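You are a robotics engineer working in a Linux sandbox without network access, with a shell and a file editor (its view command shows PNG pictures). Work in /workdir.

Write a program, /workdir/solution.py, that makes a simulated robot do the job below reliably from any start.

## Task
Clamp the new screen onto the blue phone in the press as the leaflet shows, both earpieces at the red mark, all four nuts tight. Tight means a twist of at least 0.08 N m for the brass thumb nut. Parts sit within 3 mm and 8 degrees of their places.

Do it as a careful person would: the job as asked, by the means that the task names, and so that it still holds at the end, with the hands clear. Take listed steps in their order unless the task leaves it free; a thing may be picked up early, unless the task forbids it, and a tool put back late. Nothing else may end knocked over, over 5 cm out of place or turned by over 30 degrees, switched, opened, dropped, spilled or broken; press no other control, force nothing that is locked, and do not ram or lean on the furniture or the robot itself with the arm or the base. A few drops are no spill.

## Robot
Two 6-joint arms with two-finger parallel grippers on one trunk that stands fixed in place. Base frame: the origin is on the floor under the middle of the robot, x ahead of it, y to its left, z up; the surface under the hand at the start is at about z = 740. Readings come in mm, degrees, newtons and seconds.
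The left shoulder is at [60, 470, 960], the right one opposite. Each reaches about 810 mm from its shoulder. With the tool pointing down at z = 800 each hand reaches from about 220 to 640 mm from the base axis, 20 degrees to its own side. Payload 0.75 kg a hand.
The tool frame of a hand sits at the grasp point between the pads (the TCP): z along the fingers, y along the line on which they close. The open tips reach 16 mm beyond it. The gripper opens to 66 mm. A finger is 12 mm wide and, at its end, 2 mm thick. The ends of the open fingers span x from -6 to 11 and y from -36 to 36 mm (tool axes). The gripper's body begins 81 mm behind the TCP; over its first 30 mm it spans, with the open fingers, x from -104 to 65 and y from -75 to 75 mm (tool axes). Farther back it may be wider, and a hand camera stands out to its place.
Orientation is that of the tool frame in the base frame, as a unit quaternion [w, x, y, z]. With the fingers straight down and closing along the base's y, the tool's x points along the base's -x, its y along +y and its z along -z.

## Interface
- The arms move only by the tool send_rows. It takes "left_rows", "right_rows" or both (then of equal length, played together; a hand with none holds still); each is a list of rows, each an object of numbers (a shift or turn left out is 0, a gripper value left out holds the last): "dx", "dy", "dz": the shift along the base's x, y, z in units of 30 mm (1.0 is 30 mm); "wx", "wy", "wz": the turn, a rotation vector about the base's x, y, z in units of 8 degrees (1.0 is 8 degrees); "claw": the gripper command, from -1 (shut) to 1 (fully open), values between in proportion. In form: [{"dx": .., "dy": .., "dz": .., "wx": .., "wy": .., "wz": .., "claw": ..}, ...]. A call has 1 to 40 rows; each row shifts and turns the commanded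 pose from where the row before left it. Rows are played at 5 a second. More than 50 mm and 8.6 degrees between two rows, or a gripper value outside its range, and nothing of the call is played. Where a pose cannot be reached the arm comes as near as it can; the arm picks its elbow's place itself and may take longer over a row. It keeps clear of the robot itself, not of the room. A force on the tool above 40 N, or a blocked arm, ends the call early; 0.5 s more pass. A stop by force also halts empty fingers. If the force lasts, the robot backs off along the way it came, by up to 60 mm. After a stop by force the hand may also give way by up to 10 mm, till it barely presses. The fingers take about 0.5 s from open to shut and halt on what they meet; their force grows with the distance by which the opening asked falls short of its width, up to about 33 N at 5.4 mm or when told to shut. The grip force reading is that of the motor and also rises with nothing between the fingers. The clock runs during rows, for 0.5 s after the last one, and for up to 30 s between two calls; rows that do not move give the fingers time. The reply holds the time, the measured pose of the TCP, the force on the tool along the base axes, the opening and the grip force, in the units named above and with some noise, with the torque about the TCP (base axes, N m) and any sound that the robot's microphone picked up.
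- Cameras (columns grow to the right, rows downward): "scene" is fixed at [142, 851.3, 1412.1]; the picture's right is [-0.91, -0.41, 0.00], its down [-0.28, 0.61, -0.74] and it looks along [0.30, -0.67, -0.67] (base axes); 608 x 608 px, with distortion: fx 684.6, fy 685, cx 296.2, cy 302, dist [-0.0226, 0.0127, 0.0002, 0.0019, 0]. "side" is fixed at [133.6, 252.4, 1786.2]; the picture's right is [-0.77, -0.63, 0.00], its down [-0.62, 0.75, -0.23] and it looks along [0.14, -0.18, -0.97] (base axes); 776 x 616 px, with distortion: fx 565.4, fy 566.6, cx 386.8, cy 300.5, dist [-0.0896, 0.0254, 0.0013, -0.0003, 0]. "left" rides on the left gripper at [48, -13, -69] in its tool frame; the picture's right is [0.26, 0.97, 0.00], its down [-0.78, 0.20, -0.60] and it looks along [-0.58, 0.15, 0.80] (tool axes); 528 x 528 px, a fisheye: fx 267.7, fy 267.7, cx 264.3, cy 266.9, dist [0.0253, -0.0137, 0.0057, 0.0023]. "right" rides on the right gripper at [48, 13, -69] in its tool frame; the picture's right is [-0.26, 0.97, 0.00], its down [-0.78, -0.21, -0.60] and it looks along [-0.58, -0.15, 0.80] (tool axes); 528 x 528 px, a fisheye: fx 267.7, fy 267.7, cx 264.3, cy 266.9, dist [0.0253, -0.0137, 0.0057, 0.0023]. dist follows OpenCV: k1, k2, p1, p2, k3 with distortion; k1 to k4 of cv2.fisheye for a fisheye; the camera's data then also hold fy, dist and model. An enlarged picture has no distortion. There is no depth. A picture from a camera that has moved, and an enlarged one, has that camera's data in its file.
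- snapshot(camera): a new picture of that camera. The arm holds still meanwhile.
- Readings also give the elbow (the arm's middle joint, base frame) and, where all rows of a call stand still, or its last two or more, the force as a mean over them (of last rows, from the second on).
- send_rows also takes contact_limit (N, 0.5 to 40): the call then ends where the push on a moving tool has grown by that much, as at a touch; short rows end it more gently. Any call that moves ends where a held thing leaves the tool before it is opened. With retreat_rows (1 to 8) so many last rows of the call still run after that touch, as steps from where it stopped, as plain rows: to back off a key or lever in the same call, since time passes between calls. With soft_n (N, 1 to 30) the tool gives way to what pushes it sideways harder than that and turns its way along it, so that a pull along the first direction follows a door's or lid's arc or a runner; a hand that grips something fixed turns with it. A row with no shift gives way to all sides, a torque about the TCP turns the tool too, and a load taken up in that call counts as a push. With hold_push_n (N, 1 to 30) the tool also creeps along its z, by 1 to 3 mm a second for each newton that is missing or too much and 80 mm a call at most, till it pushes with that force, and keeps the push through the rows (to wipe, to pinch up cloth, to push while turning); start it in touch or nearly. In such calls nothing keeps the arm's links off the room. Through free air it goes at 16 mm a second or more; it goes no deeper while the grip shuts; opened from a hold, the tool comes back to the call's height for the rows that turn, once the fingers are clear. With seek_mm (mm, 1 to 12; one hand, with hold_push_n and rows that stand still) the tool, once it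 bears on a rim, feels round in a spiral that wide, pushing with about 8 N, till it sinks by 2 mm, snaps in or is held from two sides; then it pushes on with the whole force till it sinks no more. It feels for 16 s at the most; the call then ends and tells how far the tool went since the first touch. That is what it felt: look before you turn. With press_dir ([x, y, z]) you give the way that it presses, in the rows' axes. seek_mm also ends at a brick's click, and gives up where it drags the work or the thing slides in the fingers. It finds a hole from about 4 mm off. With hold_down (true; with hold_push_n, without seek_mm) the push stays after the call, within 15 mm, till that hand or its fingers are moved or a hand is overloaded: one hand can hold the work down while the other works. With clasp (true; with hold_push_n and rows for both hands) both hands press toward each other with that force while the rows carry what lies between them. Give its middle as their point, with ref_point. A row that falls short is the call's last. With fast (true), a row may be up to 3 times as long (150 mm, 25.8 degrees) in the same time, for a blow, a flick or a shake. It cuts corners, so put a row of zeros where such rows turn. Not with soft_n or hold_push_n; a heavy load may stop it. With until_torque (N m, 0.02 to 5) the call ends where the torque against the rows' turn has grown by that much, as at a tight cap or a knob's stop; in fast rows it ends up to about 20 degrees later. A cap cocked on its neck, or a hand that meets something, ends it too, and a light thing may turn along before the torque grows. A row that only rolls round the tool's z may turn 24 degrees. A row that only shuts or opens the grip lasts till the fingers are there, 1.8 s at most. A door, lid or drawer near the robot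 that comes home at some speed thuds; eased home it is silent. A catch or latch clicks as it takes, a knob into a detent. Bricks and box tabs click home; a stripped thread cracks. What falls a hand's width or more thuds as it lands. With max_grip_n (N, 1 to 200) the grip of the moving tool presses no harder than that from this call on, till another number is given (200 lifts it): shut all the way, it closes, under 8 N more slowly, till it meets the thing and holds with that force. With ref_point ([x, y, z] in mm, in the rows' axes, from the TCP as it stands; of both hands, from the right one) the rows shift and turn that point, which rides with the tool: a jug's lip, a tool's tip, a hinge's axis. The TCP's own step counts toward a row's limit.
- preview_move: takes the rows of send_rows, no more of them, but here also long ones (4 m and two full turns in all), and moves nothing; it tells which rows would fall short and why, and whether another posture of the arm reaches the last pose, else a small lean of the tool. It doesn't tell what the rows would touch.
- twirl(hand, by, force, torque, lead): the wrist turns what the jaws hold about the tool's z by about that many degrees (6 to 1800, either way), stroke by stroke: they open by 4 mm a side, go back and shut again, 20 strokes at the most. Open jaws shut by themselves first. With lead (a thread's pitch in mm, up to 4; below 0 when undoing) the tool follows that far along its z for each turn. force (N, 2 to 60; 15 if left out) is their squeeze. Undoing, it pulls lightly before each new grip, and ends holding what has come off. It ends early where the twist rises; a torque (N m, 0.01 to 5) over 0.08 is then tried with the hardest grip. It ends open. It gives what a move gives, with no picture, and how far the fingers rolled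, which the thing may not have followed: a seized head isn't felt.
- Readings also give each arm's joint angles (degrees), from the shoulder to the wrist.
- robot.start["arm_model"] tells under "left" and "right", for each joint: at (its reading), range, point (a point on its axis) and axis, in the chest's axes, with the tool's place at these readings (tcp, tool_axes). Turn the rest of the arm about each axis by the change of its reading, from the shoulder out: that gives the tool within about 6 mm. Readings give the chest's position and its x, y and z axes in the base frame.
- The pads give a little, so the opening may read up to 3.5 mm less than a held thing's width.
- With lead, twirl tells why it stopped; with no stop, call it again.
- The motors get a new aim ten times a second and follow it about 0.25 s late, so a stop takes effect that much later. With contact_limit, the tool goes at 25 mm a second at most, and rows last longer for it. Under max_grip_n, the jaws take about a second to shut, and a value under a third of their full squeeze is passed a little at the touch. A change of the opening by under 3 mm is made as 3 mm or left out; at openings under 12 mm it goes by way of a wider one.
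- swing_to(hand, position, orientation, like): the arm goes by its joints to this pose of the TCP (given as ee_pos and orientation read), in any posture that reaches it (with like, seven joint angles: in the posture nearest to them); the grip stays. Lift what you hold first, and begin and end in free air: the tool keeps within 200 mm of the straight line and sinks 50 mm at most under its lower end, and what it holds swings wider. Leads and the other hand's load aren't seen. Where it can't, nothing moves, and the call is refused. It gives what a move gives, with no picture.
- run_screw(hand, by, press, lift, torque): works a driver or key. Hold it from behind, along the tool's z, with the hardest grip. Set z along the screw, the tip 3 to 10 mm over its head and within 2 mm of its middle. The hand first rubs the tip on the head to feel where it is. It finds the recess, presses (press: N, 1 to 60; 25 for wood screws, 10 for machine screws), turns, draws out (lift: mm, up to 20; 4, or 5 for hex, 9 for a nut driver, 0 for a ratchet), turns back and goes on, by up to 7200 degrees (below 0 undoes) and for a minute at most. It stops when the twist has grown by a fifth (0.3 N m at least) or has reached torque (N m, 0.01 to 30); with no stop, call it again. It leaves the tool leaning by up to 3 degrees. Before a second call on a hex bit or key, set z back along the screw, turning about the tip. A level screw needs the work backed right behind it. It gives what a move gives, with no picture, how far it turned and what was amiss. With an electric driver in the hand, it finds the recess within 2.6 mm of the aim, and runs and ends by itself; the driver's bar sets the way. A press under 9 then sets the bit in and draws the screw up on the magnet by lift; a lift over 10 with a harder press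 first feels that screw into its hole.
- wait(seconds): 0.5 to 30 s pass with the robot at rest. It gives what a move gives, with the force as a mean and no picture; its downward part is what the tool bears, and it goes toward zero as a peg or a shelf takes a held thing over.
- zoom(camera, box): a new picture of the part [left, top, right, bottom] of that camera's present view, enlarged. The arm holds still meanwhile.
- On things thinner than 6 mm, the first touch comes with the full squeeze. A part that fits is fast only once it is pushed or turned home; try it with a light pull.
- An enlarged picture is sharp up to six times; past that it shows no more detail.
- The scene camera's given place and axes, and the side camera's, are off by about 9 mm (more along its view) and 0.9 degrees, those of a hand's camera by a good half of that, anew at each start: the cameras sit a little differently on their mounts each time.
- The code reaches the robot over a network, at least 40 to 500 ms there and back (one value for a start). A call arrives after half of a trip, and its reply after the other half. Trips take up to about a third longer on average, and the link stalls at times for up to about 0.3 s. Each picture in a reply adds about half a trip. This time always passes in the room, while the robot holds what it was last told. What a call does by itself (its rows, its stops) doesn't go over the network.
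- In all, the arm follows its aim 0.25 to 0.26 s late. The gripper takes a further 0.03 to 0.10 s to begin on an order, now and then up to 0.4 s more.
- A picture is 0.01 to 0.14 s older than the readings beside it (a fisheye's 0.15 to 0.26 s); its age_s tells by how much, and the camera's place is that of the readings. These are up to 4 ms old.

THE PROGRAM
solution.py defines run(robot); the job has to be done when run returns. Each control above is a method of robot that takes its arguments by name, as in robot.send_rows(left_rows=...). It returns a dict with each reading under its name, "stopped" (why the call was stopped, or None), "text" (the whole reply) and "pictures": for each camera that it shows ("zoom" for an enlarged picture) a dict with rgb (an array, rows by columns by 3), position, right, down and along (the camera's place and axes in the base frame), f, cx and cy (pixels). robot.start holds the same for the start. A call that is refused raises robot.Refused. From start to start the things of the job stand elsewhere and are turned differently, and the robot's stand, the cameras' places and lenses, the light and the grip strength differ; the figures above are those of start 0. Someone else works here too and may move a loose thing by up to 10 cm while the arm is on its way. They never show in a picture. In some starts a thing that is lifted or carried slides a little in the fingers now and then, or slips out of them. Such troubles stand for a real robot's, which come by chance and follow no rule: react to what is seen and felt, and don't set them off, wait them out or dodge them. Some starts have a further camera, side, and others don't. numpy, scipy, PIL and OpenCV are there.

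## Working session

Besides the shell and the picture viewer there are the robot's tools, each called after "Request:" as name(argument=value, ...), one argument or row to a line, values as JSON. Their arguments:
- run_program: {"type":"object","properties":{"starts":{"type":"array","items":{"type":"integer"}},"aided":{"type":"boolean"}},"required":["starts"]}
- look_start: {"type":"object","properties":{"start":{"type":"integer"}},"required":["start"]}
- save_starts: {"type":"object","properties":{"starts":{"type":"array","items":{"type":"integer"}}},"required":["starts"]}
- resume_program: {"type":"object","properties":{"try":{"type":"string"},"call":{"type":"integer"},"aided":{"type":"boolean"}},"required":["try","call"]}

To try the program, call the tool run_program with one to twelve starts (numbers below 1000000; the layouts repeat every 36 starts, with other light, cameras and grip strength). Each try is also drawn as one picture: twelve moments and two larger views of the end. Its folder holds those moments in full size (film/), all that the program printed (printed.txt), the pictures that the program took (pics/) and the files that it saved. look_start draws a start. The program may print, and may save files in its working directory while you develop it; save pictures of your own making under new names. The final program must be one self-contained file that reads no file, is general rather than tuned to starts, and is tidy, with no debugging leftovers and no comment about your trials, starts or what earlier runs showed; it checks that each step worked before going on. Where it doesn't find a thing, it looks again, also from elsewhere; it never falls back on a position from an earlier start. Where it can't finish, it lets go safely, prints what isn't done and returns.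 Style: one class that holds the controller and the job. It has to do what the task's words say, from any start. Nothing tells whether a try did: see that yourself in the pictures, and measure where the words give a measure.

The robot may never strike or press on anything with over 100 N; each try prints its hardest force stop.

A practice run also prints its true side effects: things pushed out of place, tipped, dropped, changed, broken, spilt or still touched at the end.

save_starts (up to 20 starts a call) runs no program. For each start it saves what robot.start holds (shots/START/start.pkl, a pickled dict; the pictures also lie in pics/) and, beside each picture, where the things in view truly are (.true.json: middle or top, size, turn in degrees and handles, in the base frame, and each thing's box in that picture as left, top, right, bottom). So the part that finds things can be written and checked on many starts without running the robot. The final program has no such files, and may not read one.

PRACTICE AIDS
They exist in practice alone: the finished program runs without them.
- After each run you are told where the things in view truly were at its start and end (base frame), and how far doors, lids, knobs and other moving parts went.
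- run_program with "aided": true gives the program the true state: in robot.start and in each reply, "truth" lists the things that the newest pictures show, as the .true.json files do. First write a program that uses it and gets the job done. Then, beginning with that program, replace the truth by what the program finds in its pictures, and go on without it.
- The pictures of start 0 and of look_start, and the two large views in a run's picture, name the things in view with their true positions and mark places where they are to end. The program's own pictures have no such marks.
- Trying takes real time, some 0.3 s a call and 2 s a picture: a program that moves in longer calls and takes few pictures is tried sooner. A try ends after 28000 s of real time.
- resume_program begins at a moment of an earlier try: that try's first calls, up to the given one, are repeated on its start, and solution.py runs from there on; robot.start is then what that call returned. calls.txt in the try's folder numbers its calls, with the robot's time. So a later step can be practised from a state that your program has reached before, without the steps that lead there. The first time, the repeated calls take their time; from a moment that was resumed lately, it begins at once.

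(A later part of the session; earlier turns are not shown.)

Request:
run_program(
  starts=[1,3,4,5,6,8,9,10,11,12,13,16],
)

```text
start 1: the program ran to its end; ended at 1886 s after 1192 calls; force stops 0; side effects: none; picture: runs/049_start1/film.png
truly, at the start (base frame, mm): screen press middle [465.0, 55.0, 772.0], turned 88.0 degrees; orange corner stop middle [285.0, 391.0, 752.0], turned -97.0 degrees; orange corner stop middle [362.0, 326.0, 752.0], turned -169.0 degrees; orange corner stop middle [401.0, 206.0, 752.0], turned 124.0 degrees; orange corner stop middle [289.0, 197.0, 752.0], turned 169.0 degrees; green rubber pad middle [532.0, 368.0, 754.0], turned -81.0 degrees; open blue phone middle [546.0, 283.0, 757.0], turned -81.0 degrees; white screen bezel middle [559.0, 198.0, 754.0], turned -81.0 degrees; new phone screen middle [527.0, -89.0, 754.0], turned -80.0 degrees; yellow rubber pad middle [542.0, -173.0, 756.0], turned -80.0 degrees; pressure plate middle [557.0, -258.0, 758.0], turned -80.0 degrees; red clamp bar middle [280.0, -296.0, 745.0], turned 95.0 degrees; red clamp bar middle [352.0, -310.0, 745.0], turned -96.0 degrees; brass thumb nut middle [363.0, -86.0, 747.0], turned 153.0 degrees; brass thumb nut middle [322.0, -157.0, 747.0], turned 174.0 degrees; brass thumb nut middle [293.0, -54.0, 747.0], turned 147.0 degrees
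truly, at the end (base frame, mm): screen press middle [435.0, 60.0, 772.0], turned 78.0 degrees; orange corner stop middle [491.0, 16.0, 766.0], turned -102.0 degrees; orange corner stop middle [504.0, 76.0, 766.0], turned -13.0 degrees; orange corner stop middle [367.0, 44.0, 766.0], turned 167.0 degrees; orange corner stop middle [380.0, 104.0, 766.0], turned 78.0 degrees; green rubber pad middle [436.0, 60.0, 755.0], turned -102.0 degrees; open blue phone middle [436.0, 60.0, 761.0], turned 77.0 degrees; white screen bezel middle [436.0, 60.0, 765.0], turned -103.0 degrees; new phone screen middle [435.0, 60.0, 767.0], turned 77.0 degrees; yellow rubber pad middle [435.0, 60.0, 772.0], turned 77.0 degrees; pressure plate middle [435.0, 59.0, 779.0], turned 77.0 degrees; red clamp bar middle [464.0, 53.0, 789.0], turned -103.0 degrees; red clamp bar middle [406.0, 66.0, 789.0], turned -101.0 degrees; brass thumb nut middle [455.0, 11.0, 803.0], turned -48.0 degrees; brass thumb nut middle [416.0, 109.0, 803.0], turned 99.0 degrees; brass thumb nut middle [397.0, 24.0, 803.0], turned -52.0 degrees

start 3: the program ran to its end; ended at 723 s after 419 calls; force stops 0; side effects: none; picture: runs/049_start3/film.png
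truly, at the start (base frame, mm): screen press middle [559.0, 93.0, 772.0], turned -97.0 degrees; orange corner stop middle [440.0, 408.0, 752.0], turned -8.0 degrees; orange corner stop middle [403.0, 34.0, 752.0], turned 164.0 degrees; orange corner stop middle [388.0, 469.0, 752.0], turned -123.0 degrees; orange corner stop middle [399.0, 100.0, 752.0], turned 45.0 degrees; green rubber pad middle [634.0, 429.0, 754.0], turned -102.0 degrees; open blue phone middle [616.0, 345.0, 757.0], turned -102.0 degrees; white screen bezel middle [597.0, 261.0, 754.0], turned -102.0 degrees; new phone screen middle [564.0, -44.0, 754.0], turned -90.0 degrees; yellow rubber pad middle [564.0, -130.0, 756.0], turned -90.0 degrees; pressure plate middle [564.0, -216.0, 758.0], turned -90.0 degrees; red clamp bar middle [370.0, 218.0, 745.0], turned -72.0 degrees; red clamp bar middle [557.0, -294.0, 745.0], turned 170.0 degrees; brass thumb nut middle [405.0, -42.0, 747.0], turned 112.0 degrees; brass thumb nut middle [322.0, -46.0, 747.0], turned 97.0 degrees; brass thumb nut middle [430.0, -98.0, 747.0], turned -57.0 degrees
truly, at the end (base frame, mm): screen press middle [464.0, 136.0, 772.0], turned -103.0 degrees; orange corner stop middle [532.0, 151.0, 766.0], turned -12.0 degrees; orange corner stop middle [519.0, 92.0, 766.0], turned -104.0 degrees; orange corner stop middle [409.0, 180.0, 766.0], turned 78.0 degrees; orange corner stop middle [395.0, 120.0, 766.0], turned 167.0 degrees; green rubber pad middle [464.0, 135.0, 755.0], turned -102.0 degrees; open blue phone middle [464.0, 136.0, 761.0], turned -103.0 degrees; white screen bezel middle [464.0, 136.0, 765.0], turned -103.0 degrees; new phone screen middle [564.0, -44.0, 754.0], turned -90.0 degrees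; yellow rubber pad middle [564.0, -130.0, 756.0], turned -90.0 degrees; pressure plate middle [564.0, -216.0, 758.0], turned -90.0 degrees; red clamp bar middle [369.0, 286.0, 745.0], turned -149.0 degrees; red clamp bar middle [557.0, -294.0, 745.0], turned 170.0 degrees; brass thumb nut middle [405.0, -42.0, 747.0], turned 112.0 degrees; brass thumb nut middle [322.0, -46.0, 747.0], turned 97.0 degrees; brass thumb nut middle [430.0, -98.0, 747.0], turned -57.0 degrees

start 4: the program ran to its end; ended at 1893 s after 1205 calls; force stops 0; side effects: none; picture: runs/049_start4/film.png
truly, at the start (base frame, mm): screen press middle [472.0, 53.0, 772.0], turned -99.0 degrees; orange corner stop middle [358.0, 413.0, 752.0], turned -101.0 degrees; orange corner stop middle [288.0, 212.0, 752.0], turned 75.0 degrees; orange corner stop middle [338.0, 215.0, 752.0], turned 177.0 degrees; orange corner stop middle [354.0, 343.0, 752.0], turned 107.0 degrees; green rubber pad middle [509.0, 376.0, 754.0], turned -102.0 degrees; open blue phone middle [491.0, 292.0, 757.0], turned -102.0 degrees; white screen bezel middle [474.0, 208.0, 754.0], turned -102.0 degrees; new phone screen middle [570.0, -97.0, 754.0], turned -87.0 degrees; yellow rubber pad middle [575.0, -182.0, 756.0], turned -87.0 degrees; pressure plate middle [580.0, -268.0, 758.0], turned -87.0 degrees; red clamp bar middle [318.0, -91.0, 745.0], turned 118.0 degrees; red clamp bar middle [336.0, -267.0, 745.0], turned -104.0 degrees; brass thumb nut middle [426.0, -90.0, 747.0], turned -166.0 degrees; brass thumb nut middle [404.0, -176.0, 747.0], turned -125.0 degrees; brass thumb nut middle [442.0, -243.0, 747.0], turned -1.0 degrees
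truly, at the end (base frame, mm): screen press middle [441.0, 54.0, 772.0], turned -101.0 degrees; orange corner stop middle [497.0, 12.0, 766.0], turned -100.0 degrees; orange corner stop middle [385.0, 96.0, 766.0], turned 79.0 degrees; orange corner stop middle [373.0, 36.0, 766.0], turned 169.0 degrees; orange corner stop middle [509.0, 72.0, 766.0], turned -12.0 degrees; green rubber pad middle [441.0, 54.0, 755.0], turned -101.0 degrees; open blue phone middle [441.0, 54.0, 761.0], turned -101.0 degrees; white screen bezel middle [441.0, 54.0, 765.0], turned 80.0 degrees; new phone screen middle [441.0, 54.0, 767.0], turned -101.0 degrees; yellow rubber pad middle [441.0, 54.0, 772.0], turned 79.0 degrees; pressure plate middle [440.0, 54.0, 780.0], turned 79.0 degrees; red clamp bar middle [470.0, 49.0, 789.0], turned 79.0 degrees; red clamp bar middle [412.0, 61.0, 790.0], turned -101.0 degrees; brass thumb nut middle [462.0, 5.0, 803.0], turned 165.0 degrees; brass thumb nut middle [420.0, 103.0, 803.0], turned -151.0 degrees; brass thumb nut middle [403.0, 17.0, 803.0], turned -5.0 degrees

start 5: the program ran to its end; ended at 2461 s after 1497 calls; force stops 7, the hardest at 40 N; side effects: none; picture: runs/049_start5/film.png
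truly, at the start (base frame, mm): screen press middle [504.0, -5.0, 772.0], turned -88.0 degrees; orange corner stop middle [464.0, 322.0, 752.0], turned -42.0 degrees; orange corner stop middle [338.0, 17.0, 752.0], turned -19.0 degrees; orange corner stop middle [421.0, 112.0, 752.0], turned 6.0 degrees; orange corner stop middle [436.0, 251.0, 752.0], turned 176.0 degrees; green rubber pad middle [604.0, 340.0, 754.0], turned -87.0 degrees; open blue phone middle [609.0, 254.0, 757.0], turned -87.0 degrees; white screen bezel middle [614.0, 168.0, 754.0], turned -87.0 degrees; new phone screen middle [596.0, -167.0, 754.0], turned -101.0 degrees; yellow rubber pad middle [579.0, -252.0, 756.0], turned -101.0 degrees; pressure plate middle [562.0, -336.0, 758.0], turned -101.0 degrees; red clamp bar middle [387.0, -153.0, 745.0], turned -80.0 degrees; red clamp bar middle [321.0, -277.0, 745.0], turned 85.0 degrees; brass thumb nut middle [335.0, -81.0, 747.0], turned -78.0 degrees; brass thumb nut middle [441.0, -233.0, 747.0], turned -54.0 degrees; brass thumb nut middle [392.0, -314.0, 747.0], turned 77.0 degrees
truly, at the end (base frame, mm): screen press middle [470.0, 6.0, 772.0], turned -100.0 degrees; orange corner stop middle [402.0, -14.0, 766.0], turned 170.0 degrees; orange corner stop middle [537.0, 26.0, 766.0], turned -10.0 degrees; orange corner stop middle [527.0, -34.0, 766.0], turned -99.0 degrees; orange corner stop middle [413.0, 47.0, 766.0], turned 81.0 degrees; green rubber pad middle [470.0, 6.0, 755.0], turned 81.0 degrees; open blue phone middle [470.0, 7.0, 761.0], turned -100.0 degrees; white screen bezel middle [470.0, 6.0, 765.0], turned -99.0 degrees; new phone screen middle [469.0, 6.0, 767.0], turned -100.0 degrees; yellow rubber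 pad middle [469.0, 7.0, 772.0], turned 80.0 degrees; pressure plate middle [469.0, 6.0, 779.0], turned 80.0 degrees; red clamp bar middle [499.0, 1.0, 790.0], turned -99.0 degrees; red clamp bar middle [441.0, 12.0, 789.0], turned 80.0 degrees; brass thumb nut middle [433.0, -32.0, 803.0], turned -95.0 degrees; brass thumb nut middle [507.0, 45.0, 803.0], turned -65.0 degrees; brass thumb nut middle [492.0, -42.0, 803.0], turned 12.0 degrees

start 6: the program ran to its end; ended at 1186 s after 714 calls; force stops 1, the hardest at 40 N; side effects: none; picture: runs/049_start6/film.png
truly, at the start (base frame, mm): screen press middle [533.0, 53.0, 772.0], turned -90.0 degrees; orange corner stop middle [382.0, 322.0, 752.0], turned 145.0 degrees; orange corner stop middle [481.0, 288.0, 752.0], turned -91.0 degrees; orange corner stop middle [400.0, 52.0, 752.0], turned -73.0 degrees; orange corner stop middle [389.0, 233.0, 752.0], turned 137.0 degrees; green rubber pad middle [618.0, 365.0, 754.0], turned -85.0 degrees; open blue phone middle [626.0, 279.0, 757.0], turned -85.0 degrees; white screen bezel middle [633.0, 193.0, 754.0], turned -85.0 degrees; new phone screen middle [603.0, -97.0, 754.0], turned -99.0 degrees; yellow rubber pad middle [589.0, -182.0, 756.0], turned -99.0 degrees; pressure plate middle [575.0, -267.0, 758.0], turned -99.0 degrees; red clamp bar middle [371.0, 154.0, 745.0], turned -155.0 degrees; red clamp bar middle [395.0, -361.0, 745.0], turned -178.0 degrees; brass thumb nut middle [331.0, 39.0, 747.0], turned 78.0 degrees; brass thumb nut middle [398.0, -30.0, 747.0], turned 99.0 degrees; brass thumb nut middle [411.0, -238.0, 747.0], turned -113.0 degrees
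truly, at the end (base frame, mm): screen press middle [403.0, 2.0, 772.0], turned -83.0 degrees; orange corner stop middle [337.0, 25.0, 766.0], turned 98.0 degrees; orange corner stop middle [344.0, -36.0, 766.0], turned -173.0 degrees; orange corner stop middle [470.0, -21.0, 766.0], turned -82.0 degrees; orange corner stop middle [462.0, 40.0, 766.0], turned 5.0 degrees; green rubber pad middle [403.0, 2.0, 755.0], turned 97.0 degrees; open blue phone middle [403.0, 3.0, 761.0], turned -83.0 degrees; white screen bezel middle [403.0, 1.0, 765.0], turned -83.0 degrees; new phone screen middle [458.0, -269.0, 744.0], turned -35.0 degrees; yellow rubber pad middle [587.0, -185.0, 756.0], turned -98.0 degrees; pressure plate middle [575.0, -270.0, 758.0], turned -98.0 degrees; red clamp bar middle [371.0, 154.0, 745.0], turned -155.0 degrees; red clamp bar middle [395.0, -361.0, 745.0], turned -178.0 degrees; brass thumb nut middle [316.0, 167.0, 747.0], turned 82.0 degrees; brass thumb nut middle [395.0, -132.0, 747.0], turned 95.0 degrees; brass thumb nut middle [423.0, -245.0, 747.0], turned -114.0 degrees

start 8: the program ran to its end; ended at 2948 s after 1885 calls; force stops 1, the hardest at 40 N; side effects: none; picture: runs/049_start8/film.png
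truly, at the start (base frame, mm): screen press middle [465.0, -4.0, 772.0], turned -97.0 degrees; orange corner stop middle [432.0, -125.0, 752.0], turned -80.0 degrees; orange corner stop middle [294.0, 174.0, 752.0], turned -48.0 degrees; orange corner stop middle [305.0, 249.0, 752.0], turned -34.0 degrees; orange corner stop middle [318.0, 34.0, 752.0], turned 21.0 degrees; green rubber pad middle [428.0, 321.0, 754.0], turned -79.0 degrees; open blue phone middle [444.0, 237.0, 757.0], turned -79.0 degrees; white screen bezel middle [460.0, 152.0, 754.0], turned -79.0 degrees; new phone screen middle [556.0, -166.0, 754.0], turned -93.0 degrees; yellow rubber pad middle [552.0, -252.0, 756.0], turned -93.0 degrees; pressure plate middle [547.0, -337.0, 758.0], turned -93.0 degrees; red clamp bar middle [313.0, -167.0, 745.0], turned -131.0 degrees; red clamp bar middle [336.0, -322.0, 745.0], turned -83.0 degrees; brass thumb nut middle [312.0, -88.0, 747.0], turned -98.0 degrees; brass thumb nut middle [416.0, -244.0, 747.0], turned 167.0 degrees; brass thumb nut middle [400.0, -187.0, 747.0], turned -144.0 degrees
truly, at the end (base frame, mm): screen press middle [434.0, 0.0, 772.0], turned -94.0 degrees; orange corner stop middle [369.0, -26.0, 766.0], turned 175.0 degrees; orange corner stop middle [495.0, -36.0, 766.0], turned -93.0 degrees; orange corner stop middle [374.0, 36.0, 766.0], turned 87.0 degrees; orange corner stop middle [500.0, 26.0, 766.0], turned -5.0 degrees; green rubber pad middle [434.0, 0.0, 755.0], turned 86.0 degrees; open blue phone middle [434.0, 1.0, 761.0], turned -95.0 degrees; white screen bezel middle [434.0, 0.0, 765.0], turned -95.0 degrees; new phone screen middle [434.0, 1.0, 767.0], turned -95.0 degrees; yellow rubber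 pad middle [434.0, 0.0, 772.0], turned 85.0 degrees; pressure plate middle [435.0, -1.0, 779.0], turned 86.0 degrees; red clamp bar middle [404.0, 2.0, 789.0], turned -94.0 degrees; red clamp bar middle [463.0, -2.0, 789.0], turned 86.0 degrees; brass thumb nut middle [461.0, -46.0, 803.0], turned -105.0 degrees; brass thumb nut middle [468.0, 41.0, 803.0], turned 162.0 degrees; brass thumb nut middle [401.0, -42.0, 803.0], turned 146.0 degrees

start 9: the program ran to its end; ended at 1704 s after 1093 calls; force stops 0; side effects: none; picture: runs/049_start9/film.png
truly, at the start (base frame, mm): screen press middle [484.0, 107.0, 772.0], turned -86.0 degrees; orange corner stop middle [336.0, 361.0, 752.0], turned 57.0 degrees; orange corner stop middle [425.0, 314.0, 752.0], turned -58.0 degrees; orange corner stop middle [323.0, 265.0, 752.0], turned 77.0 degrees; orange corner stop middle [348.0, 418.0, 752.0], turned -33.0 degrees; green rubber pad middle [574.0, 442.0, 754.0], turned -86.0 degrees; open blue phone middle [579.0, 356.0, 757.0], turned -86.0 degrees; white screen bezel middle [585.0, 270.0, 754.0], turned -86.0 degrees; new phone screen middle [529.0, -90.0, 754.0], turned -99.0 degrees; yellow rubber pad middle [516.0, -175.0, 756.0], turned -99.0 degrees; pressure plate middle [503.0, -260.0, 758.0], turned -99.0 degrees; red clamp bar middle [304.0, 4.0, 745.0], turned -172.0 degrees; red clamp bar middle [325.0, -286.0, 745.0], turned -176.0 degrees; brass thumb nut middle [284.0, -86.0, 747.0], turned -83.0 degrees; brass thumb nut middle [389.0, -90.0, 747.0], turned 141.0 degrees; brass thumb nut middle [346.0, -180.0, 747.0], turned -81.0 degrees
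truly, at the end (base frame, mm): screen press middle [432.0, 115.0, 772.0], turned -67.0 degrees; orange corner stop middle [502.0, 111.0, 766.0], turned -68.0 degrees; orange corner stop middle [479.0, 168.0, 766.0], turned 24.0 degrees; orange corner stop middle [386.0, 62.0, 766.0], turned -158.0 degrees; orange corner stop middle [362.0, 119.0, 766.0], turned 113.0 degrees; green rubber pad middle [432.0, 115.0, 755.0], turned -67.0 degrees; open blue phone middle [432.0, 115.0, 761.0], turned -67.0 degrees; white screen bezel middle [432.0, 115.0, 765.0], turned 113.0 degrees; new phone screen middle [433.0, 115.0, 767.0], turned -67.0 degrees; yellow rubber pad middle [433.0, 115.0, 772.0], turned 113.0 degrees; pressure plate middle [433.0, 116.0, 780.0], turned 113.0 degrees; red clamp bar middle [460.0, 126.0, 790.0], turned -67.0 degrees; red clamp bar middle [344.0, -283.0, 745.0], turned -170.0 degrees; brass thumb nut middle [284.0, -86.0, 747.0], turned -83.0 degrees; brass thumb nut middle [279.0, 61.0, 747.0], turned 141.0 degrees; brass thumb nut middle [346.0, -180.0, 747.0], turned -81.0 degrees

start 10: the program ran to its end; ended at 1758 s after 1119 calls; force stops 0; side effects: none; picture: runs/049_start10/film.png
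truly, at the start (base frame, mm): screen press middle [419.0, 52.0, 772.0], turned -88.0 degrees; orange corner stop middle [289.0, 162.0, 752.0], turned 157.0 degrees; orange corner stop middle [376.0, 216.0, 752.0], turned -177.0 degrees; orange corner stop middle [270.0, 41.0, 752.0], turned -91.0 degrees; orange corner stop middle [383.0, 357.0, 752.0], turned -140.0 degrees; green rubber pad middle [511.0, 357.0, 754.0], turned -92.0 degrees; open blue phone middle [508.0, 271.0, 757.0], turned -92.0 degrees; white screen bezel middle [504.0, 185.0, 754.0], turned -92.0 degrees; new phone screen middle [520.0, -105.0, 754.0], turned -87.0 degrees; yellow rubber pad middle [525.0, -191.0, 756.0], turned -87.0 degrees; pressure plate middle [530.0, -277.0, 758.0], turned -87.0 degrees; red clamp bar middle [263.0, -114.0, 745.0], turned -93.0 degrees; red clamp bar middle [364.0, -326.0, 745.0], turned 11.0 degrees; brass thumb nut middle [280.0, -16.0, 747.0], turned -24.0 degrees; brass thumb nut middle [330.0, -60.0, 747.0], turned -145.0 degrees; brass thumb nut middle [328.0, -147.0, 747.0], turned 61.0 degrees
truly, at the end (base frame, mm): screen press middle [386.0, 29.0, 772.0], turned -99.0 degrees; orange corner stop middle [443.0, -11.0, 766.0], turned -99.0 degrees; orange corner stop middle [319.0, 8.0, 766.0], turned 170.0 degrees; orange corner stop middle [328.0, 69.0, 766.0], turned 82.0 degrees; orange corner stop middle [452.0, 50.0, 766.0], turned -9.0 degrees; green rubber pad middle [386.0, 29.0, 755.0], turned 82.0 degrees; open blue phone middle [386.0, 29.0, 761.0], turned -98.0 degrees; white screen bezel middle [386.0, 28.0, 765.0], turned 82.0 degrees; new phone screen middle [386.0, 30.0, 767.0], turned -99.0 degrees; yellow rubber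 pad middle [386.0, 29.0, 772.0], turned 82.0 degrees; pressure plate middle [385.0, 28.0, 779.0], turned 82.0 degrees; red clamp bar middle [415.0, 24.0, 789.0], turned 81.0 degrees; red clamp bar middle [356.0, 34.0, 789.0], turned 81.0 degrees; brass thumb nut middle [409.0, -19.0, 803.0], turned -31.0 degrees; brass thumb nut middle [350.0, -10.0, 803.0], turned -164.0 degrees; brass thumb nut middle [363.0, 77.0, 803.0], turned 34.0 degrees

start 11: the program ran to its end; ended at 2145 s after 1368 calls; force stops 1, the hardest at 40 N; side effects: none; picture: runs/049_start11/film.png
truly, at the start (base frame, mm): screen press middle [437.0, 53.0, 772.0], turned -94.0 degrees; orange corner stop middle [301.0, -26.0, 752.0], turned -151.0 degrees; orange corner stop middle [367.0, 375.0, 752.0], turned -17.0 degrees; orange corner stop middle [277.0, 46.0, 752.0], turned 1.0 degrees; orange corner stop middle [365.0, 187.0, 752.0], turned -115.0 degrees; green rubber pad middle [523.0, 360.0, 754.0], turned -90.0 degrees; open blue phone middle [523.0, 274.0, 757.0], turned -90.0 degrees; white screen bezel middle [523.0, 188.0, 754.0], turned -90.0 degrees; new phone screen middle [532.0, -100.0, 754.0], turned -93.0 degrees; yellow rubber pad middle [527.0, -186.0, 756.0], turned -93.0 degrees; pressure plate middle [523.0, -272.0, 758.0], turned -93.0 degrees; red clamp bar middle [289.0, 142.0, 745.0], turned 76.0 degrees; red clamp bar middle [255.0, -183.0, 745.0], turned 119.0 degrees; brass thumb nut middle [332.0, -103.0, 747.0], turned -6.0 degrees; brass thumb nut middle [327.0, -204.0, 747.0], turned -72.0 degrees; brass thumb nut middle [363.0, -311.0, 747.0], turned -68.0 degrees
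truly, at the end (base frame, mm): screen press middle [405.0, 46.0, 772.0], turned -88.0 degrees; orange corner stop middle [467.0, 79.0, 766.0], turned 0.0 degrees; orange corner stop middle [343.0, 13.0, 766.0], turned -178.0 degrees; orange corner stop middle [469.0, 17.0, 766.0], turned -86.0 degrees; orange corner stop middle [341.0, 75.0, 766.0], turned 92.0 degrees; green rubber pad middle [405.0, 46.0, 755.0], turned 93.0 degrees; open blue phone middle [405.0, 47.0, 761.0], turned -88.0 degrees; white screen bezel middle [405.0, 46.0, 765.0], turned 91.0 degrees; new phone screen middle [405.0, 47.0, 767.0], turned -88.0 degrees; yellow rubber pad middle [405.0, 46.0, 772.0], turned 91.0 degrees; pressure plate middle [405.0, 45.0, 780.0], turned -88.0 degrees; red clamp bar middle [375.0, 46.0, 789.0], turned -88.0 degrees; red clamp bar middle [435.0, 47.0, 790.0], turned 92.0 degrees; brass thumb nut middle [377.0, 1.0, 803.0], turned -15.0 degrees; brass thumb nut middle [437.0, 3.0, 803.0], turned 1.0 degrees; brass thumb nut middle [434.0, 91.0, 803.0], turned -61.0 degrees

start 12: the program ran to its end; ended at 2113 s after 1199 calls; force stops 0; side effects: none; picture: runs/049_start12/film.png
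truly, at the start (base frame, mm): screen press middle [433.0, 15.0, 772.0], turned -89.0 degrees; orange corner stop middle [347.0, 196.0, 752.0], turned -33.0 degrees; orange corner stop middle [293.0, 139.0, 752.0], turned 161.0 degrees; orange corner stop middle [305.0, -87.0, 752.0], turned -150.0 degrees; orange corner stop middle [283.0, 372.0, 752.0], turned 159.0 degrees; green rubber pad middle [467.0, 329.0, 754.0], turned -80.0 degrees; open blue phone middle [482.0, 244.0, 757.0], turned -80.0 degrees; white screen bezel middle [496.0, 159.0, 754.0], turned -80.0 degrees; new phone screen middle [462.0, -161.0, 754.0], turned -75.0 degrees; yellow rubber pad middle [484.0, -244.0, 756.0], turned -75.0 degrees; pressure plate middle [506.0, -327.0, 758.0], turned -75.0 degrees; red clamp bar middle [282.0, 28.0, 745.0], turned 82.0 degrees; red clamp bar middle [290.0, -276.0, 745.0], turned 84.0 degrees; brass thumb nut middle [300.0, -173.0, 747.0], turned 70.0 degrees; brass thumb nut middle [215.0, -119.0, 747.0], turned -137.0 degrees; brass thumb nut middle [339.0, -303.0, 747.0], turned 37.0 degrees
truly, at the end (base frame, mm): screen press middle [403.0, 10.0, 772.0], turned -102.0 degrees; orange corner stop middle [335.0, -7.0, 766.0], turned 167.0 degrees; orange corner stop middle [348.0, 53.0, 766.0], turned 79.0 degrees; orange corner stop middle [459.0, -34.0, 766.0], turned -100.0 degrees; orange corner stop middle [471.0, 27.0, 766.0], turned -13.0 degrees; green rubber pad middle [403.0, 9.0, 755.0], turned -101.0 degrees; open blue phone middle [403.0, 10.0, 761.0], turned -102.0 degrees; white screen bezel middle [403.0, 9.0, 765.0], turned -102.0 degrees; new phone screen middle [403.0, 9.0, 767.0], turned -102.0 degrees; yellow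 rubber pad middle [403.0, 11.0, 772.0], turned 78.0 degrees; pressure plate middle [403.0, 9.0, 779.0], turned 78.0 degrees; red clamp bar middle [433.0, 3.0, 789.0], turned -102.0 degrees; red clamp bar middle [374.0, 15.0, 789.0], turned 78.0 degrees; brass thumb nut middle [424.0, -40.0, 803.0], turned 56.0 degrees; brass thumb nut middle [383.0, 59.0, 803.0], turned -142.0 degrees; brass thumb nut middle [365.0, -27.0, 803.0], turned 21.0 degrees

start 13: the program ran to its end; ended at 2999 s after 1845 calls; force stops 4, the hardest at 40 N; side effects: none; picture: runs/049_start13/film.png
truly, at the start (base frame, mm): screen press middle [538.0, -17.0, 772.0], turned -91.0 degrees; orange corner stop middle [405.0, 305.0, 752.0], turned 56.0 degrees; orange corner stop middle [392.0, 212.0, 752.0], turned 102.0 degrees; orange corner stop middle [374.0, 65.0, 752.0], turned -127.0 degrees; orange corner stop middle [436.0, 104.0, 752.0], turned -73.0 degrees; green rubber pad middle [578.0, 304.0, 754.0], turned -76.0 degrees; open blue phone middle [599.0, 221.0, 757.0], turned -76.0 degrees; white screen bezel middle [621.0, 138.0, 754.0], turned -76.0 degrees; new phone screen middle [623.0, -166.0, 754.0], turned -106.0 degrees; yellow rubber pad middle [600.0, -249.0, 756.0], turned -106.0 degrees; pressure plate middle [576.0, -332.0, 758.0], turned -106.0 degrees; red clamp bar middle [366.0, -128.0, 745.0], turned -101.0 degrees; red clamp bar middle [373.0, -390.0, 745.0], turned -19.0 degrees; brass thumb nut middle [441.0, -164.0, 747.0], turned -155.0 degrees; brass thumb nut middle [323.0, -215.0, 747.0], turned -81.0 degrees; brass thumb nut middle [330.0, -284.0, 747.0], turned 104.0 degrees
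truly, at the end (base frame, mm): screen press middle [506.0, -26.0, 772.0], turned -85.0 degrees; orange corner stop middle [446.0, -63.0, 766.0], turned -174.0 degrees; orange corner stop middle [566.0, 10.0, 766.0], turned 5.0 degrees; orange corner stop middle [572.0, -51.0, 766.0], turned -84.0 degrees; orange corner stop middle [440.0, -2.0, 766.0], turned 96.0 degrees; green rubber pad middle [506.0, -26.0, 755.0], turned 96.0 degrees; open blue phone middle [506.0, -26.0, 761.0], turned -85.0 degrees; white screen bezel middle [506.0, -26.0, 765.0], turned -85.0 degrees; new phone screen middle [505.0, -25.0, 767.0], turned -84.0 degrees; yellow rubber pad middle [506.0, -26.0, 772.0], turned -85.0 degrees; pressure plate middle [505.0, -27.0, 779.0], turned 95.0 degrees; red clamp bar middle [536.0, -23.0, 789.0], turned -85.0 degrees; red clamp bar middle [476.0, -29.0, 789.0], turned -85.0 degrees; brass thumb nut middle [532.0, 20.0, 803.0], turned -161.0 degrees; brass thumb nut middle [540.0, -67.0, 803.0], turned -52.0 degrees; brass thumb nut middle [472.0, 15.0, 803.0], turned 129.0 degrees

start 16: the program ran to its end; ended at 2435 s after 1668 calls; force stops 5, the hardest at 40 N; side effects: none; picture: runs/049_start16/film.png
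truly, at the start (base frame, mm): screen press middle [501.0, 110.0, 772.0], turned -87.0 degrees; orange corner stop middle [391.0, 401.0, 752.0], turned -101.0 degrees; orange corner stop middle [398.0, 259.0, 752.0], turned 97.0 degrees; orange corner stop middle [357.0, 345.0, 752.0], turned 13.0 degrees; orange corner stop middle [292.0, 228.0, 752.0], turned -19.0 degrees; green rubber pad middle [524.0, 434.0, 754.0], turned -88.0 degrees; open blue phone middle [527.0, 348.0, 757.0], turned -88.0 degrees; white screen bezel middle [531.0, 262.0, 754.0], turned -88.0 degrees; new phone screen middle [500.0, -64.0, 754.0], turned -88.0 degrees; yellow rubber pad middle [503.0, -150.0, 756.0], turned -88.0 degrees; pressure plate middle [505.0, -236.0, 758.0], turned -88.0 degrees; red clamp bar middle [349.0, 122.0, 745.0], turned -91.0 degrees; red clamp bar middle [334.0, -210.0, 745.0], turned 88.0 degrees; brass thumb nut middle [285.0, -19.0, 747.0], turned 97.0 degrees; brass thumb nut middle [356.0, -19.0, 747.0], turned -64.0 degrees; brass thumb nut middle [288.0, -79.0, 747.0], turned -92.0 degrees
truly, at the end (base frame, mm): screen press middle [476.0, 127.0, 772.0], turned -72.0 degrees; orange corner stop middle [406.0, 137.0, 766.0], turned 108.0 degrees; orange corner stop middle [527.0, 175.0, 766.0], turned 17.0 degrees; orange corner stop middle [546.0, 117.0, 766.0], turned -71.0 degrees; orange corner stop middle [425.0, 78.0, 766.0], turned -162.0 degrees; green rubber pad middle [476.0, 126.0, 755.0], turned -72.0 degrees; open blue phone middle [476.0, 126.0, 761.0], turned -72.0 degrees; white screen bezel middle [475.0, 127.0, 765.0], turned -72.0 degrees; new phone screen middle [475.0, 127.0, 767.0], turned -72.0 degrees; yellow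 rubber pad middle [475.0, 127.0, 772.0], turned -72.0 degrees; pressure plate middle [475.0, 127.0, 779.0], turned 108.0 degrees; red clamp bar middle [504.0, 136.0, 789.0], turned -72.0 degrees; red clamp bar middle [447.0, 117.0, 789.0], turned 108.0 degrees; brass thumb nut middle [518.0, 94.0, 803.0], turned 58.0 degrees; brass thumb nut middle [491.0, 178.0, 803.0], turned -41.0 degrees; brass thumb nut middle [434.0, 159.0, 803.0], turned -129.0 degrees
```

```bash
cd /workdir; cat > dev/trouble.py <<'E'
import sys,glob
for f in sorted(glob.glob(f'/workdir/runs/{sys.argv[1]}*/printed.txt'),key=lambda f:int(f.split('start')[1].split('/')[0])):
    print('#####',f.split('/')[-2]);last=None;fit=''
    for l in open(f):
        l=l.rstrip()
        if l.startswith('=='): last=l;fit=''
        elif l.startswith('  ['): fit=l.split(']')[0].strip()+']'
        elif l.startswith('   found'): print('    ',l.strip())
        elif l and l[0]!=' ' and not l.startswith(('SAVED','The screen is cl')):
            if last and not l.startswith('END'): print(last[3:125]);last=None
            print('  !',l.replace('; looking again','').replace('; the commanded pose is now the measured one','')[:170],fit if not l.startswith('END') else '')
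E
python3 dev/trouble.py 049
```

```text
##### 049_start1
t1818 pull left [ 392.73    6.27 -174.43] -> [417.41  58.92 171.4 ]
  ! the left arm was stopped: stopped in row 3 (left hand): the arm was blocked 
  ! END t 1885.7 calls 1192 cpu 97 rss 167 
##### 049_start3
t671 bezel L x1 (-6.5, 180, 0, 0) cost 18 from [605. 258. 752. 167.] slot [  0.   0.  10. 180.]
  ! Stopped because there is no way to get the screen into the press. Not done: fitting the screen, fitting the yellow pad, fitting the pressure plate, fitting the clamp bars [52]
  ! END t 722.4 calls 419 cpu 68 rss 167 
##### 049_start4
t1863 pull left [416.07  35.66  -6.82] -> [443.6   59.98 -14.53]
  ! the left arm was stopped: stopped in row 4 (left hand): the arm was blocked 
  ! END t 1893.0 calls 1205 cpu 100 rss 167 
##### 049_start5
t687 phone L x-2 (-1.5, 0, 0, 0) cost 35 from [609. 252. 752.   3.] slot [0. 0. 3. 0.]
  ! the left arm was stopped: stopped in row 9 (left hand): the held thing left the tool [41]
     found phone [608.6 252.1 755.3  -0.4   0.6   4.5] 0.92
t2136 pull right [399.7    3.49  -3.55] -> [459.98 -19.07  -8.  ]
  ! the right arm was stopped: stopped in row 3 (right hand): the force on the tool passed its limit at 40 N (the readings are from after the stop) 
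t2175 pull right [426.29  -7.32  -6.74] -> [491.14  -8.37  -8.77]
  ! the right arm was stopped: stopped in row 4 (right hand): the force on the tool passed its limit at 40 N (the readings are from after the stop) 
t2215 pull right [432.35  -4.82  -7.66] -> [497.17  -6.01  -9.95]
  ! the right arm was stopped: stopped in row 4 (right hand): the force on the tool passed its limit at 40 N (the readings are from after the stop) 
t2256 pull left [435.73  -3.51  -8.01] -> [475.62  -4.24  -9.41]
  ! the left arm was stopped: stopped in row 4 (left hand): the force on the tool passed its limit at 40 N (the readings are from after the stop) 
t2305 pull right [446.94  -6.35  -7.24] -> [486.85  -7.01  -8.51]
  ! the right arm was stopped: stopped in row 3 (right hand): the force on the tool passed its limit at 40 N (the readings are from after the stop) 
t2341 pull right [446.88  -6.43  -7.25] -> [486.79  -7.09  -8.52]
  ! the right arm was stopped: stopped in row 4 (right hand): the force on the tool passed its limit at 40 N (the readings are from after the stop) 
t2382 pull right [447.45  -6.16  -7.24] -> [487.36  -6.82  -8.52]
  ! the right arm was stopped: stopped in row 3 (right hand): the force on the tool passed its limit at 40 N (the readings are from after the stop) 
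  ! END t 2461.4 calls 1497 cpu 135 rss 167 
##### 049_start6
t347 pull right [531.53  48.66   0.39] -> [477.6   38.72 -15.67]
  ! the right arm was stopped: stopped in row 4 (right hand): the held thing left the tool 
t390 pull left [520.55  42.12  -5.41] -> [469.4   11.26   6.16]
  ! the left arm was stopped: stopped in row 3 (left hand): the force on the tool passed its limit at 40 N (the readings are from after the stop) 
t813 screen R x1 (0, 180, 0, 0) cost 47 from [ 405. -300.  740.  180.] slot [ 0.  0. 12.  0.]
  ! the right arm was stopped: stopped in row 8 (right hand): the held thing left the tool [57]
     found screen [ 432.5 -262.4  740.    -0.    -0.  -119.4] 0.6
t851 screen R x28 (0, 180, 0, 0) cost 134 from [ 432. -262.  740. -119.] to [ 390. -300.  180.]
  ! the fingers have missed the screen [58]
     found screen [ 431.5 -261.9  740.    -0.    -0.  -122.2] 0.6
t881 screen R x28 (0, 180, 0, 0) cost 134 from [ 431. -262.  740. -122.] to [ 390. -300.  180.]
  ! the fingers have missed the screen [59]
     found screen [ 428.2 -258.4  740.    -0.    -0.  -125.1] 0.58
t912 screen R x28 (0, 180, 0, 0) cost 134 from [ 428. -258.  740. -125.] to [ 390. -300.  180.]
  ! the fingers have missed the screen [60]
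     found screen [ 426.1 -253.   740.    -0.    -0.  -127.7] 0.65
t948 screen R x-28 (0, 180, 0, 0) cost 135 from [ 426. -253.  740. -128.] to [ 405. -300.  180.]
  ! the fingers have missed the screen [61]
     found screen [ 422.6 -251.3  740.    -0.    -0.  -125. ] 0.64
t990 screen R x1 (0, 180, 0, 0) cost 63 from [ 423. -251.  740. -125.] slot [ 0.  0. 12.  0.]
  ! the fingers have missed the screen [62]
  ! Stopped because a screen is not to be found. Not done: fitting the screen, fitting the yellow pad, fitting the pressure plate, fitting the clamp bars, fitting the thumb n [62]
  ! END t 1185.8 calls 714 cpu 123 rss 168 
##### 049_start8
t1110 thumb nut L x0 (3, 270, 0, 0) cost 13 from [270.   0. 740.   0.] slot [30. 44. 48.  0.]
  ! the thumb nut does not go on [119]
     found thumb nut [271.4   4.  740.    0.    0.   -0.4] 1.0
t1316 thumb nut L x0 (3, 270, 0, 0) cost 14 from [271.   4. 740.  -0.] slot [30. 44. 48.  0.]
  ! the thumb nut does not go on [131]
     found thumb nut [269.7   9.1 740.    0.    0.    1.4] 0.99
t1517 thumb nut L x0 (3, 270, 0, 0) cost 13 from [270.   9. 740.   1.] slot [30. 44. 48.  0.]
  ! the thumb nut does not go on [144]
     found thumb nut [268.9  11.4 740.    0.    0.    0.4] 0.99
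t1701 thumb nut L x0 (3, 270, 0, 0) cost 13 from [269.  11. 740.   0.] slot [30. 44. 48.  0.]
  ! the thumb nut does not go on [158]
     found thumb nut [267.3  14.9 740.    0.    0.   -0.5] 0.99
t1899 thumb nut L x0 (3, 270, 0, 0) cost 13 from [267.  15. 740.  -1.] slot [30. 44. 48.  0.]
  ! the thumb nut does not go on [173]
     found thumb nut [265.1  20.7 740.    0.    0.    0.3] 0.99
t2920 pull left [420.66  -1.24  -2.82] -> [439.06   5.34  -4.88]
  ! the left arm was stopped: stopped in row 3 (left hand): the force on the tool passed its limit at 40 N (the readings are from after the stop) 
  ! END t 2948.4 calls 1885 cpu 111 rss 167 
##### 049_start9
t476 phone L x-2 (-1.5, 0, 0, 0) cost 26 from [586. 356. 752.   4.] slot [0. 0. 3. 0.]
  ! the phone sits askew in the fingers [38]
     found phone [587.3 356.2 754.1  -0.9   0.4   3.8] 0.91
t993 clamp bar R x0 (2, 0, 28, 10) cost 136 from [ 331. -286.  740.    4.] slot [-30.   0.  31. -90.]
  ! the right arm does not reach [87]
     found clamp bar [ 331.5 -285.6  740.     0.     0.     4.3] 0.98
t1034 clamp bar R x0 (2, 0, 28, 10) cost 136 from [ 332. -286.  740.    4.] slot [-30.   0.  31. -90.]
  ! the right arm does not reach [89]
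     found clamp bar [ 333.7 -284.2  740.     0.     0.     4.9] 0.99
t1068 clamp bar R x0 (2, 0, 28, 10) cost 136 from [ 334. -284.  740.    5.] slot [-30.   0.  31. -90.]
  ! the right arm does not reach [91]
     found clamp bar [ 333.3 -283.6  740.     0.     0.     5.3] 0.95
t1103 clamp bar R x0 (2, 0, 28, 10) cost 136 from [ 333. -284.  740.    5.] slot [-30.   0.  31. -90.]
  ! the right arm does not reach [93]
     found clamp bar [ 334.7 -283.4  740.     0.     0.     5.6] 0.98
t1144 clamp bar R x0 (2, 0, 28, 10) cost 136 from [ 335. -283.  740.    6.] slot [-30.   0.  31. -90.]
  ! the right arm does not reach [95]
     found clamp bar [ 334.7 -283.6  740.     0.     0.     6. ] 1.0
t1184 clamp bar R x0 (2, 0, 28, 10) cost 136 from [ 335. -284.  740.    6.] slot [-30.   0.  31. -90.]
  ! the right arm does not reach [97]
     found clamp bar [ 333.9 -283.   740.     0.     0.     5.6] 0.99
t1218 clamp bar R x0 (2, 0, 28, 10) cost 136 from [ 334. -283.  740.    6.] slot [-30.   0.  31. -90.]
  ! the right arm does not reach [99]
     found clamp bar [ 333.2 -281.9  740.     0.     0.     6.1] 1.0
t1253 clamp bar R x0 (2, 0, 28, 10) cost 136 from [ 333. -282.  740.    6.] slot [-30.   0.  31. -90.]
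  ! the right arm does not reach [101]
     found clamp bar [ 333.3 -281.5  740.     0.     0.     6. ] 0.98
t1290 clamp bar R x0 (2, 0, 28, 10) cost 136 from [ 333. -282.  740.    6.] slot [-30.   0.  31. -90.]
  ! the right arm does not reach [103]
     found clamp bar [ 334.8 -281.1  740.     0.     0.     6.4] 0.96
t1329 clamp bar R x0 (2, 0, 28, 10) cost 136 from [ 335. -281.  740.    6.] slot [-30.   0.  31. -90.]
  ! the right arm does not reach [105]
     found clamp bar [ 338.4 -280.   740.     0.     0.     7.1] 0.98
t1365 clamp bar R x0 (2, 0, 28, 10) cost 136 from [ 338. -280.  740.    7.] slot [-30.   0.  31. -90.]
  ! the right arm does not reach [107]
     found clamp bar [ 340.7 -280.4  740.     0.     0.     7.4] 0.96
t1400 clamp bar R x0 (2, 0, 28, 10) cost 136 from [ 341. -280.  740.    7.] slot [-30.   0.  31. -90.]
  ! the right arm does not reach [109]
     found clamp bar [ 342.4 -279.9  740.     0.     0.     8.1] 0.99
t1436 clamp bar R x0 (2, 0, 28, 10) cost 136 from [ 342. -280.  740.    8.] slot [-30.   0.  31. -90.]
  ! the right arm does not reach [111]
     found clamp bar [ 342.9 -279.7  740.     0.     0.     8.5] 0.97
t1477 clamp bar R x0 (2, 0, 28, 10) cost 136 from [ 343. -280.  740.    8.] slot [-30.   0.  31. -90.]
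  ! the right arm does not reach [113]
     found clamp bar [ 343.8 -281.3  740.     0.     0.     9. ] 0.99
t1515 clamp bar R x0 (2, 0, 28, 10) cost 136 from [ 344. -281.  740.    9.] slot [-30.   0.  31. -90.]
  ! the right arm does not reach [115]
     found clamp bar [ 343.2 -282.   740.     0.     0.     9.3] 0.97
t1551 clamp bar R x0 (2, 0, 28, 10) cost 136 from [ 343. -282.  740.    9.] slot [-30.   0.  31. -90.]
  ! the right arm does not reach [117]
     found clamp bar [ 347.1 -281.4  740.     0.     0.     9.3] 0.97
t1586 clamp bar R x0 (2, 0, 28, 10) cost 136 from [ 347. -281.  740.    9.] slot [-30.   0.  31. -90.]
  ! the right arm does not reach [119]
     found clamp bar [ 348.7 -282.4  740.     0.     0.     9.5] 0.99
t1628 clamp bar R x0 (2, 0, 28, 10) cost 136 from [ 349. -282.  740.    9.] slot [-30.   0.  31. -90.]
  ! the right arm does not reach [121]
     found clamp bar [ 348.9 -282.2  740.     0.     0.     9.9] 0.97
t1664 clamp bar R x0 (2, 0, 28, 10) cost 136 from [ 349. -282.  740.   10.] slot [-30.   0.  31. -90.]
  ! the right arm does not reach [123]
     found clamp bar [ 349.2 -282.6  740.     0.     0.    10. ] 0.99
  ! Stopped because the clamp bar cannot be fitted. Not done: fitting the clamp bars, fitting the thumb nuts, tightening the nuts, putting the press back. [123]
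  ! END t 1703.7 calls 1093 cpu 141 rss 174 
##### 049_start10
  ! END t 1757.7 calls 1119 cpu 96 rss 167 
##### 049_start11
t330 corner stop R x4 (7, 0, 0, 0) cost 13 from [270. -90. 740. 120.] slot [-70. -38.   0.   0.]
  ! the corner stop is not where it was [8]
     found corner stop [269.6 -29.8 740.    0.    0.  115.8] 0.82
t1942 pull left [399.45  15.78  -0.82] -> [407.16  32.     3.51]
  ! the left arm was stopped: stopped in row 2 (left hand): the arm was blocked 
t2120 pull left [399.89  53.33   0.06] -> [413.98  40.97   3.45]
  ! the left arm was stopped: stopped in row 4 (left hand): the force on the tool passed its limit at 40 N (the readings are from after the stop) 
  ! END t 2145.1 calls 1368 cpu 107 rss 170 
##### 049_start12
t235 corner stop L x4 (7, 180, 0, 0) cost 13 from [353. 200. 740. 148.] slot [-70. -38.   0.   0.]
  ! the corner stop has slipped [5]
     found corner stop [354.3 201.1 740.    0.    0.  149. ] 0.87
t963 thumb nut R x-0 (3, 90, 0, 0) cost 10 from [ 300. -171.  740.   -0.] slot [ 30. -44.  48.   0.]
  ! the thumb nut is not where it was [81]
     found thumb nut [ 344.2 -217.9  740.     0.     0.     0.2] 0.99
t1469 tighten left [-30.  44.  48.]
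  ! the left arm was stopped: stopped in row 2 (left hand): the held thing left the tool [125]
     found thumb nut [381.9  61.  796.1   0.6  -3.2   0.6] 0.93
  ! END t 2112.8 calls 1199 cpu 89 rss 174 
##### 049_start13
t174 corner stop L x4 (7, 180, 0, 0) cost 47 from [447.  96. 740. 106.] to [480. 150.  90.]
  ! the corner stop is not where it was [1]
     found corner stop [402.8 142.1 740.    0.    0.  105.5] 0.89
t297 pull right [540.62 -19.98  -0.52] -> [491.82  10.62 -14.14]
  ! the right arm was stopped: stopped in row 1 (right hand): the held thing left the tool 
t334 pull right [541.06 -20.15  -0.06] -> [492.09  10.49 -13.52]
  ! the right arm was stopped: stopped in row 4 (right hand): the arm was blocked 
t876 screen R x22 (-6.5, 0, -28, 0) cost 111 from [ 626. -169.  752.  -16.] slot [ 0.  0. 12.  0.]
  ! the screen does not go between the stops [64]
     found screen [ 627.7 -168.2  750.3   -0.7   -0.2  -15.1] 0.97
t978 screen R x22 (-6.5, 0, -28, 0) cost 113 from [ 628. -168.  750.  -15.] slot [ 0.  0. 12.  0.]
  ! the screen does not go between the stops [73]
     found screen [ 626.6 -168.8  750.3   -0.8   -0.6  -14.4] 0.98
t1092 screen R x22 (-6.5, 0, -28, 0) cost 111 from [ 627. -169.  750.  -14.] slot [ 0.  0. 12.  0.]
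  ! the screen does not go between the stops [82]
     found screen [ 628.1 -171.1  750.1   -0.8   -0.7  -14. ] 0.99
t1190 screen R x22 (-6.5, 0, -28, 0) cost 110 from [ 628. -171.  750.  -14.] slot [ 0.  0. 12.  0.]
  ! the screen does not go between the stops [91]
     found screen [ 628.9 -171.3  750.1   -0.6   -0.4  -13.5] 0.98
t2510 pull right [396.82   9.37   9.47] -> [456.49 -11.7    2.16]
  ! the right arm was stopped: stopped in row 5 (right hand): the arm was blocked 
t2558 pull right [445.5  -14.17   3.37] -> [510.47 -13.64   4.38]
  ! the right arm was stopped: stopped in row 3 (right hand): the force on the tool passed its limit at 40 N (the readings are from after the stop) 
t2596 pull right [445.02 -14.55   3.42] -> [485.   -14.28   2.89]
  ! the right arm was stopped: stopped in row 3 (right hand): the force on the tool passed its limit at 40 N (the readings are from after the stop) 
t2680 pull left [485.46 -29.55   7.47] -> [513.99  -4.43   1.41]
  ! the left arm was stopped: stopped in row 2 (left hand): the arm was blocked 
t2723 pull left [485.43 -29.33   7.12] -> [513.94  -4.23   1.02]
  ! the left arm was stopped: stopped in row 3 (left hand): the arm was blocked 
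t2789 pull right [486.12 -25.32   5.28] -> [523.18 -11.56   2.3 ]
  ! the right arm was stopped: stopped in row 2 (right hand): the force on the tool passed its limit at 40 N (the readings are from after the stop) 
t2829 pull right [492.19 -21.07   4.43] -> [510.72 -14.2    2.93]
  ! the right arm was stopped: stopped in row 3 (right hand): the force on the tool passed its limit at 40 N (the readings are from after the stop) 
t2868 pull right [494.21 -18.55   3.81] -> [508.17 -30.81   7.42]
  ! the right arm was stopped: stopped in row 2 (right hand): the arm was blocked 
t2922 pull left [495.12 -20.14   4.64] -> [502.87  -3.88   0.4 ]
  ! the left arm was stopped: stopped in row 2 (left hand): the arm was blocked 
  ! END t 2998.6 calls 1845 cpu 196 rss 169 
##### 049_start16
t368 corner stop L x7 (7, 270, 0, 0) cost 17 from [404. 389. 740.  78.] slot [-70.  38.   0. -90.]
  ! the corner stop is not where it was [17]
     found corner stop [420.  296.3 740.    0.    0.   74.7] 0.68
t1647 tighten left [30. 44. 48.]
  ! the nut is not on its post [151]
     found thumb nut [522.9 152.4 792.   -0.3  -9.3  -1. ] 0.9
t1827 thumb nut L x-2 (3, 60, 0, 0) cost 14 from [523. 152. 792.  -1.] slot [30. 44. 48.  0.]
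  ! the left arm was stopped: stopped in row 9 (left hand): the held thing left the tool [165]
     found thumb nut [512.7 170.2 792.6  10.3  -4.2  -0.6] 0.92
t1874 tighten left [30. 44. 48.]
  ! the left arm was stopped: stopped in row 2 (left hand): the held thing left the tool [172]
     found thumb nut [510.1 170.9 794.5  -2.7  -4.4  -0.2] 0.98
t1950 thumb nut L x-0 (3, 90, 0, 0) cost 10 from [510. 171. 794.  -0.] slot [30. 44. 48.  0.]
  ! the left arm was stopped: stopped in row 9 (left hand): the held thing left the tool [186]
     found thumb nut [497.7 185.4 795.    1.6   0.2  -0.1] 0.99
t2018 thumb nut L x-0 (3, 90, 0, 0) cost 10 from [498. 185. 795.  -0.] slot [30. 44. 48.  0.]
  ! the left arm was stopped: stopped in row 7 (left hand): the held thing left the tool [200]
     found thumb nut [480.9 199.7 794.8   1.8   1.5   0. ] 0.98
t2084 thumb nut L x-0 (3, 90, 0, 0) cost 10 from [481. 200. 795.   0.] slot [30. 44. 48.  0.]
  ! the left arm was stopped: stopped in row 6 (left hand): the held thing left the tool [214]
     found thumb nut [464.9 210.8 794.6   1.   -0.2  -0.3] 0.97
t2205 pull left [447.33 160.25  14.62] -> [492.35 120.67   2.27]
  ! the left arm was stopped: stopped in row 4 (left hand): the force on the tool passed its limit at 40 N (the readings are from after the stop) 
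t2246 pull left [449.29 158.59  13.3 ] -> [494.46 118.94   1.15]
  ! the left arm was stopped: stopped in row 4 (left hand): the force on the tool passed its limit at 40 N (the readings are from after the stop) 
t2284 pull left [455.09 153.46  11.76] -> [479.37 100.99  -2.82]
  ! the left arm was stopped: stopped in row 3 (left hand): the force on the tool passed its limit at 40 N (the readings are from after the stop) 
t2318 pull left [455.17 153.23  11.74] -> [479.46 100.76  -2.83]
  ! the left arm was stopped: stopped in row 4 (left hand): the force on the tool passed its limit at 40 N (the readings are from after the stop) 
t2360 pull left [462.41 142.82   6.81] -> [476.77 110.58  16.02]
  ! the left arm was stopped: stopped in row 3 (left hand): the force on the tool passed its limit at 40 N (the readings are from after the stop) 
  ! END t 2434.8 calls 1668 cpu 178 rss 170 
```

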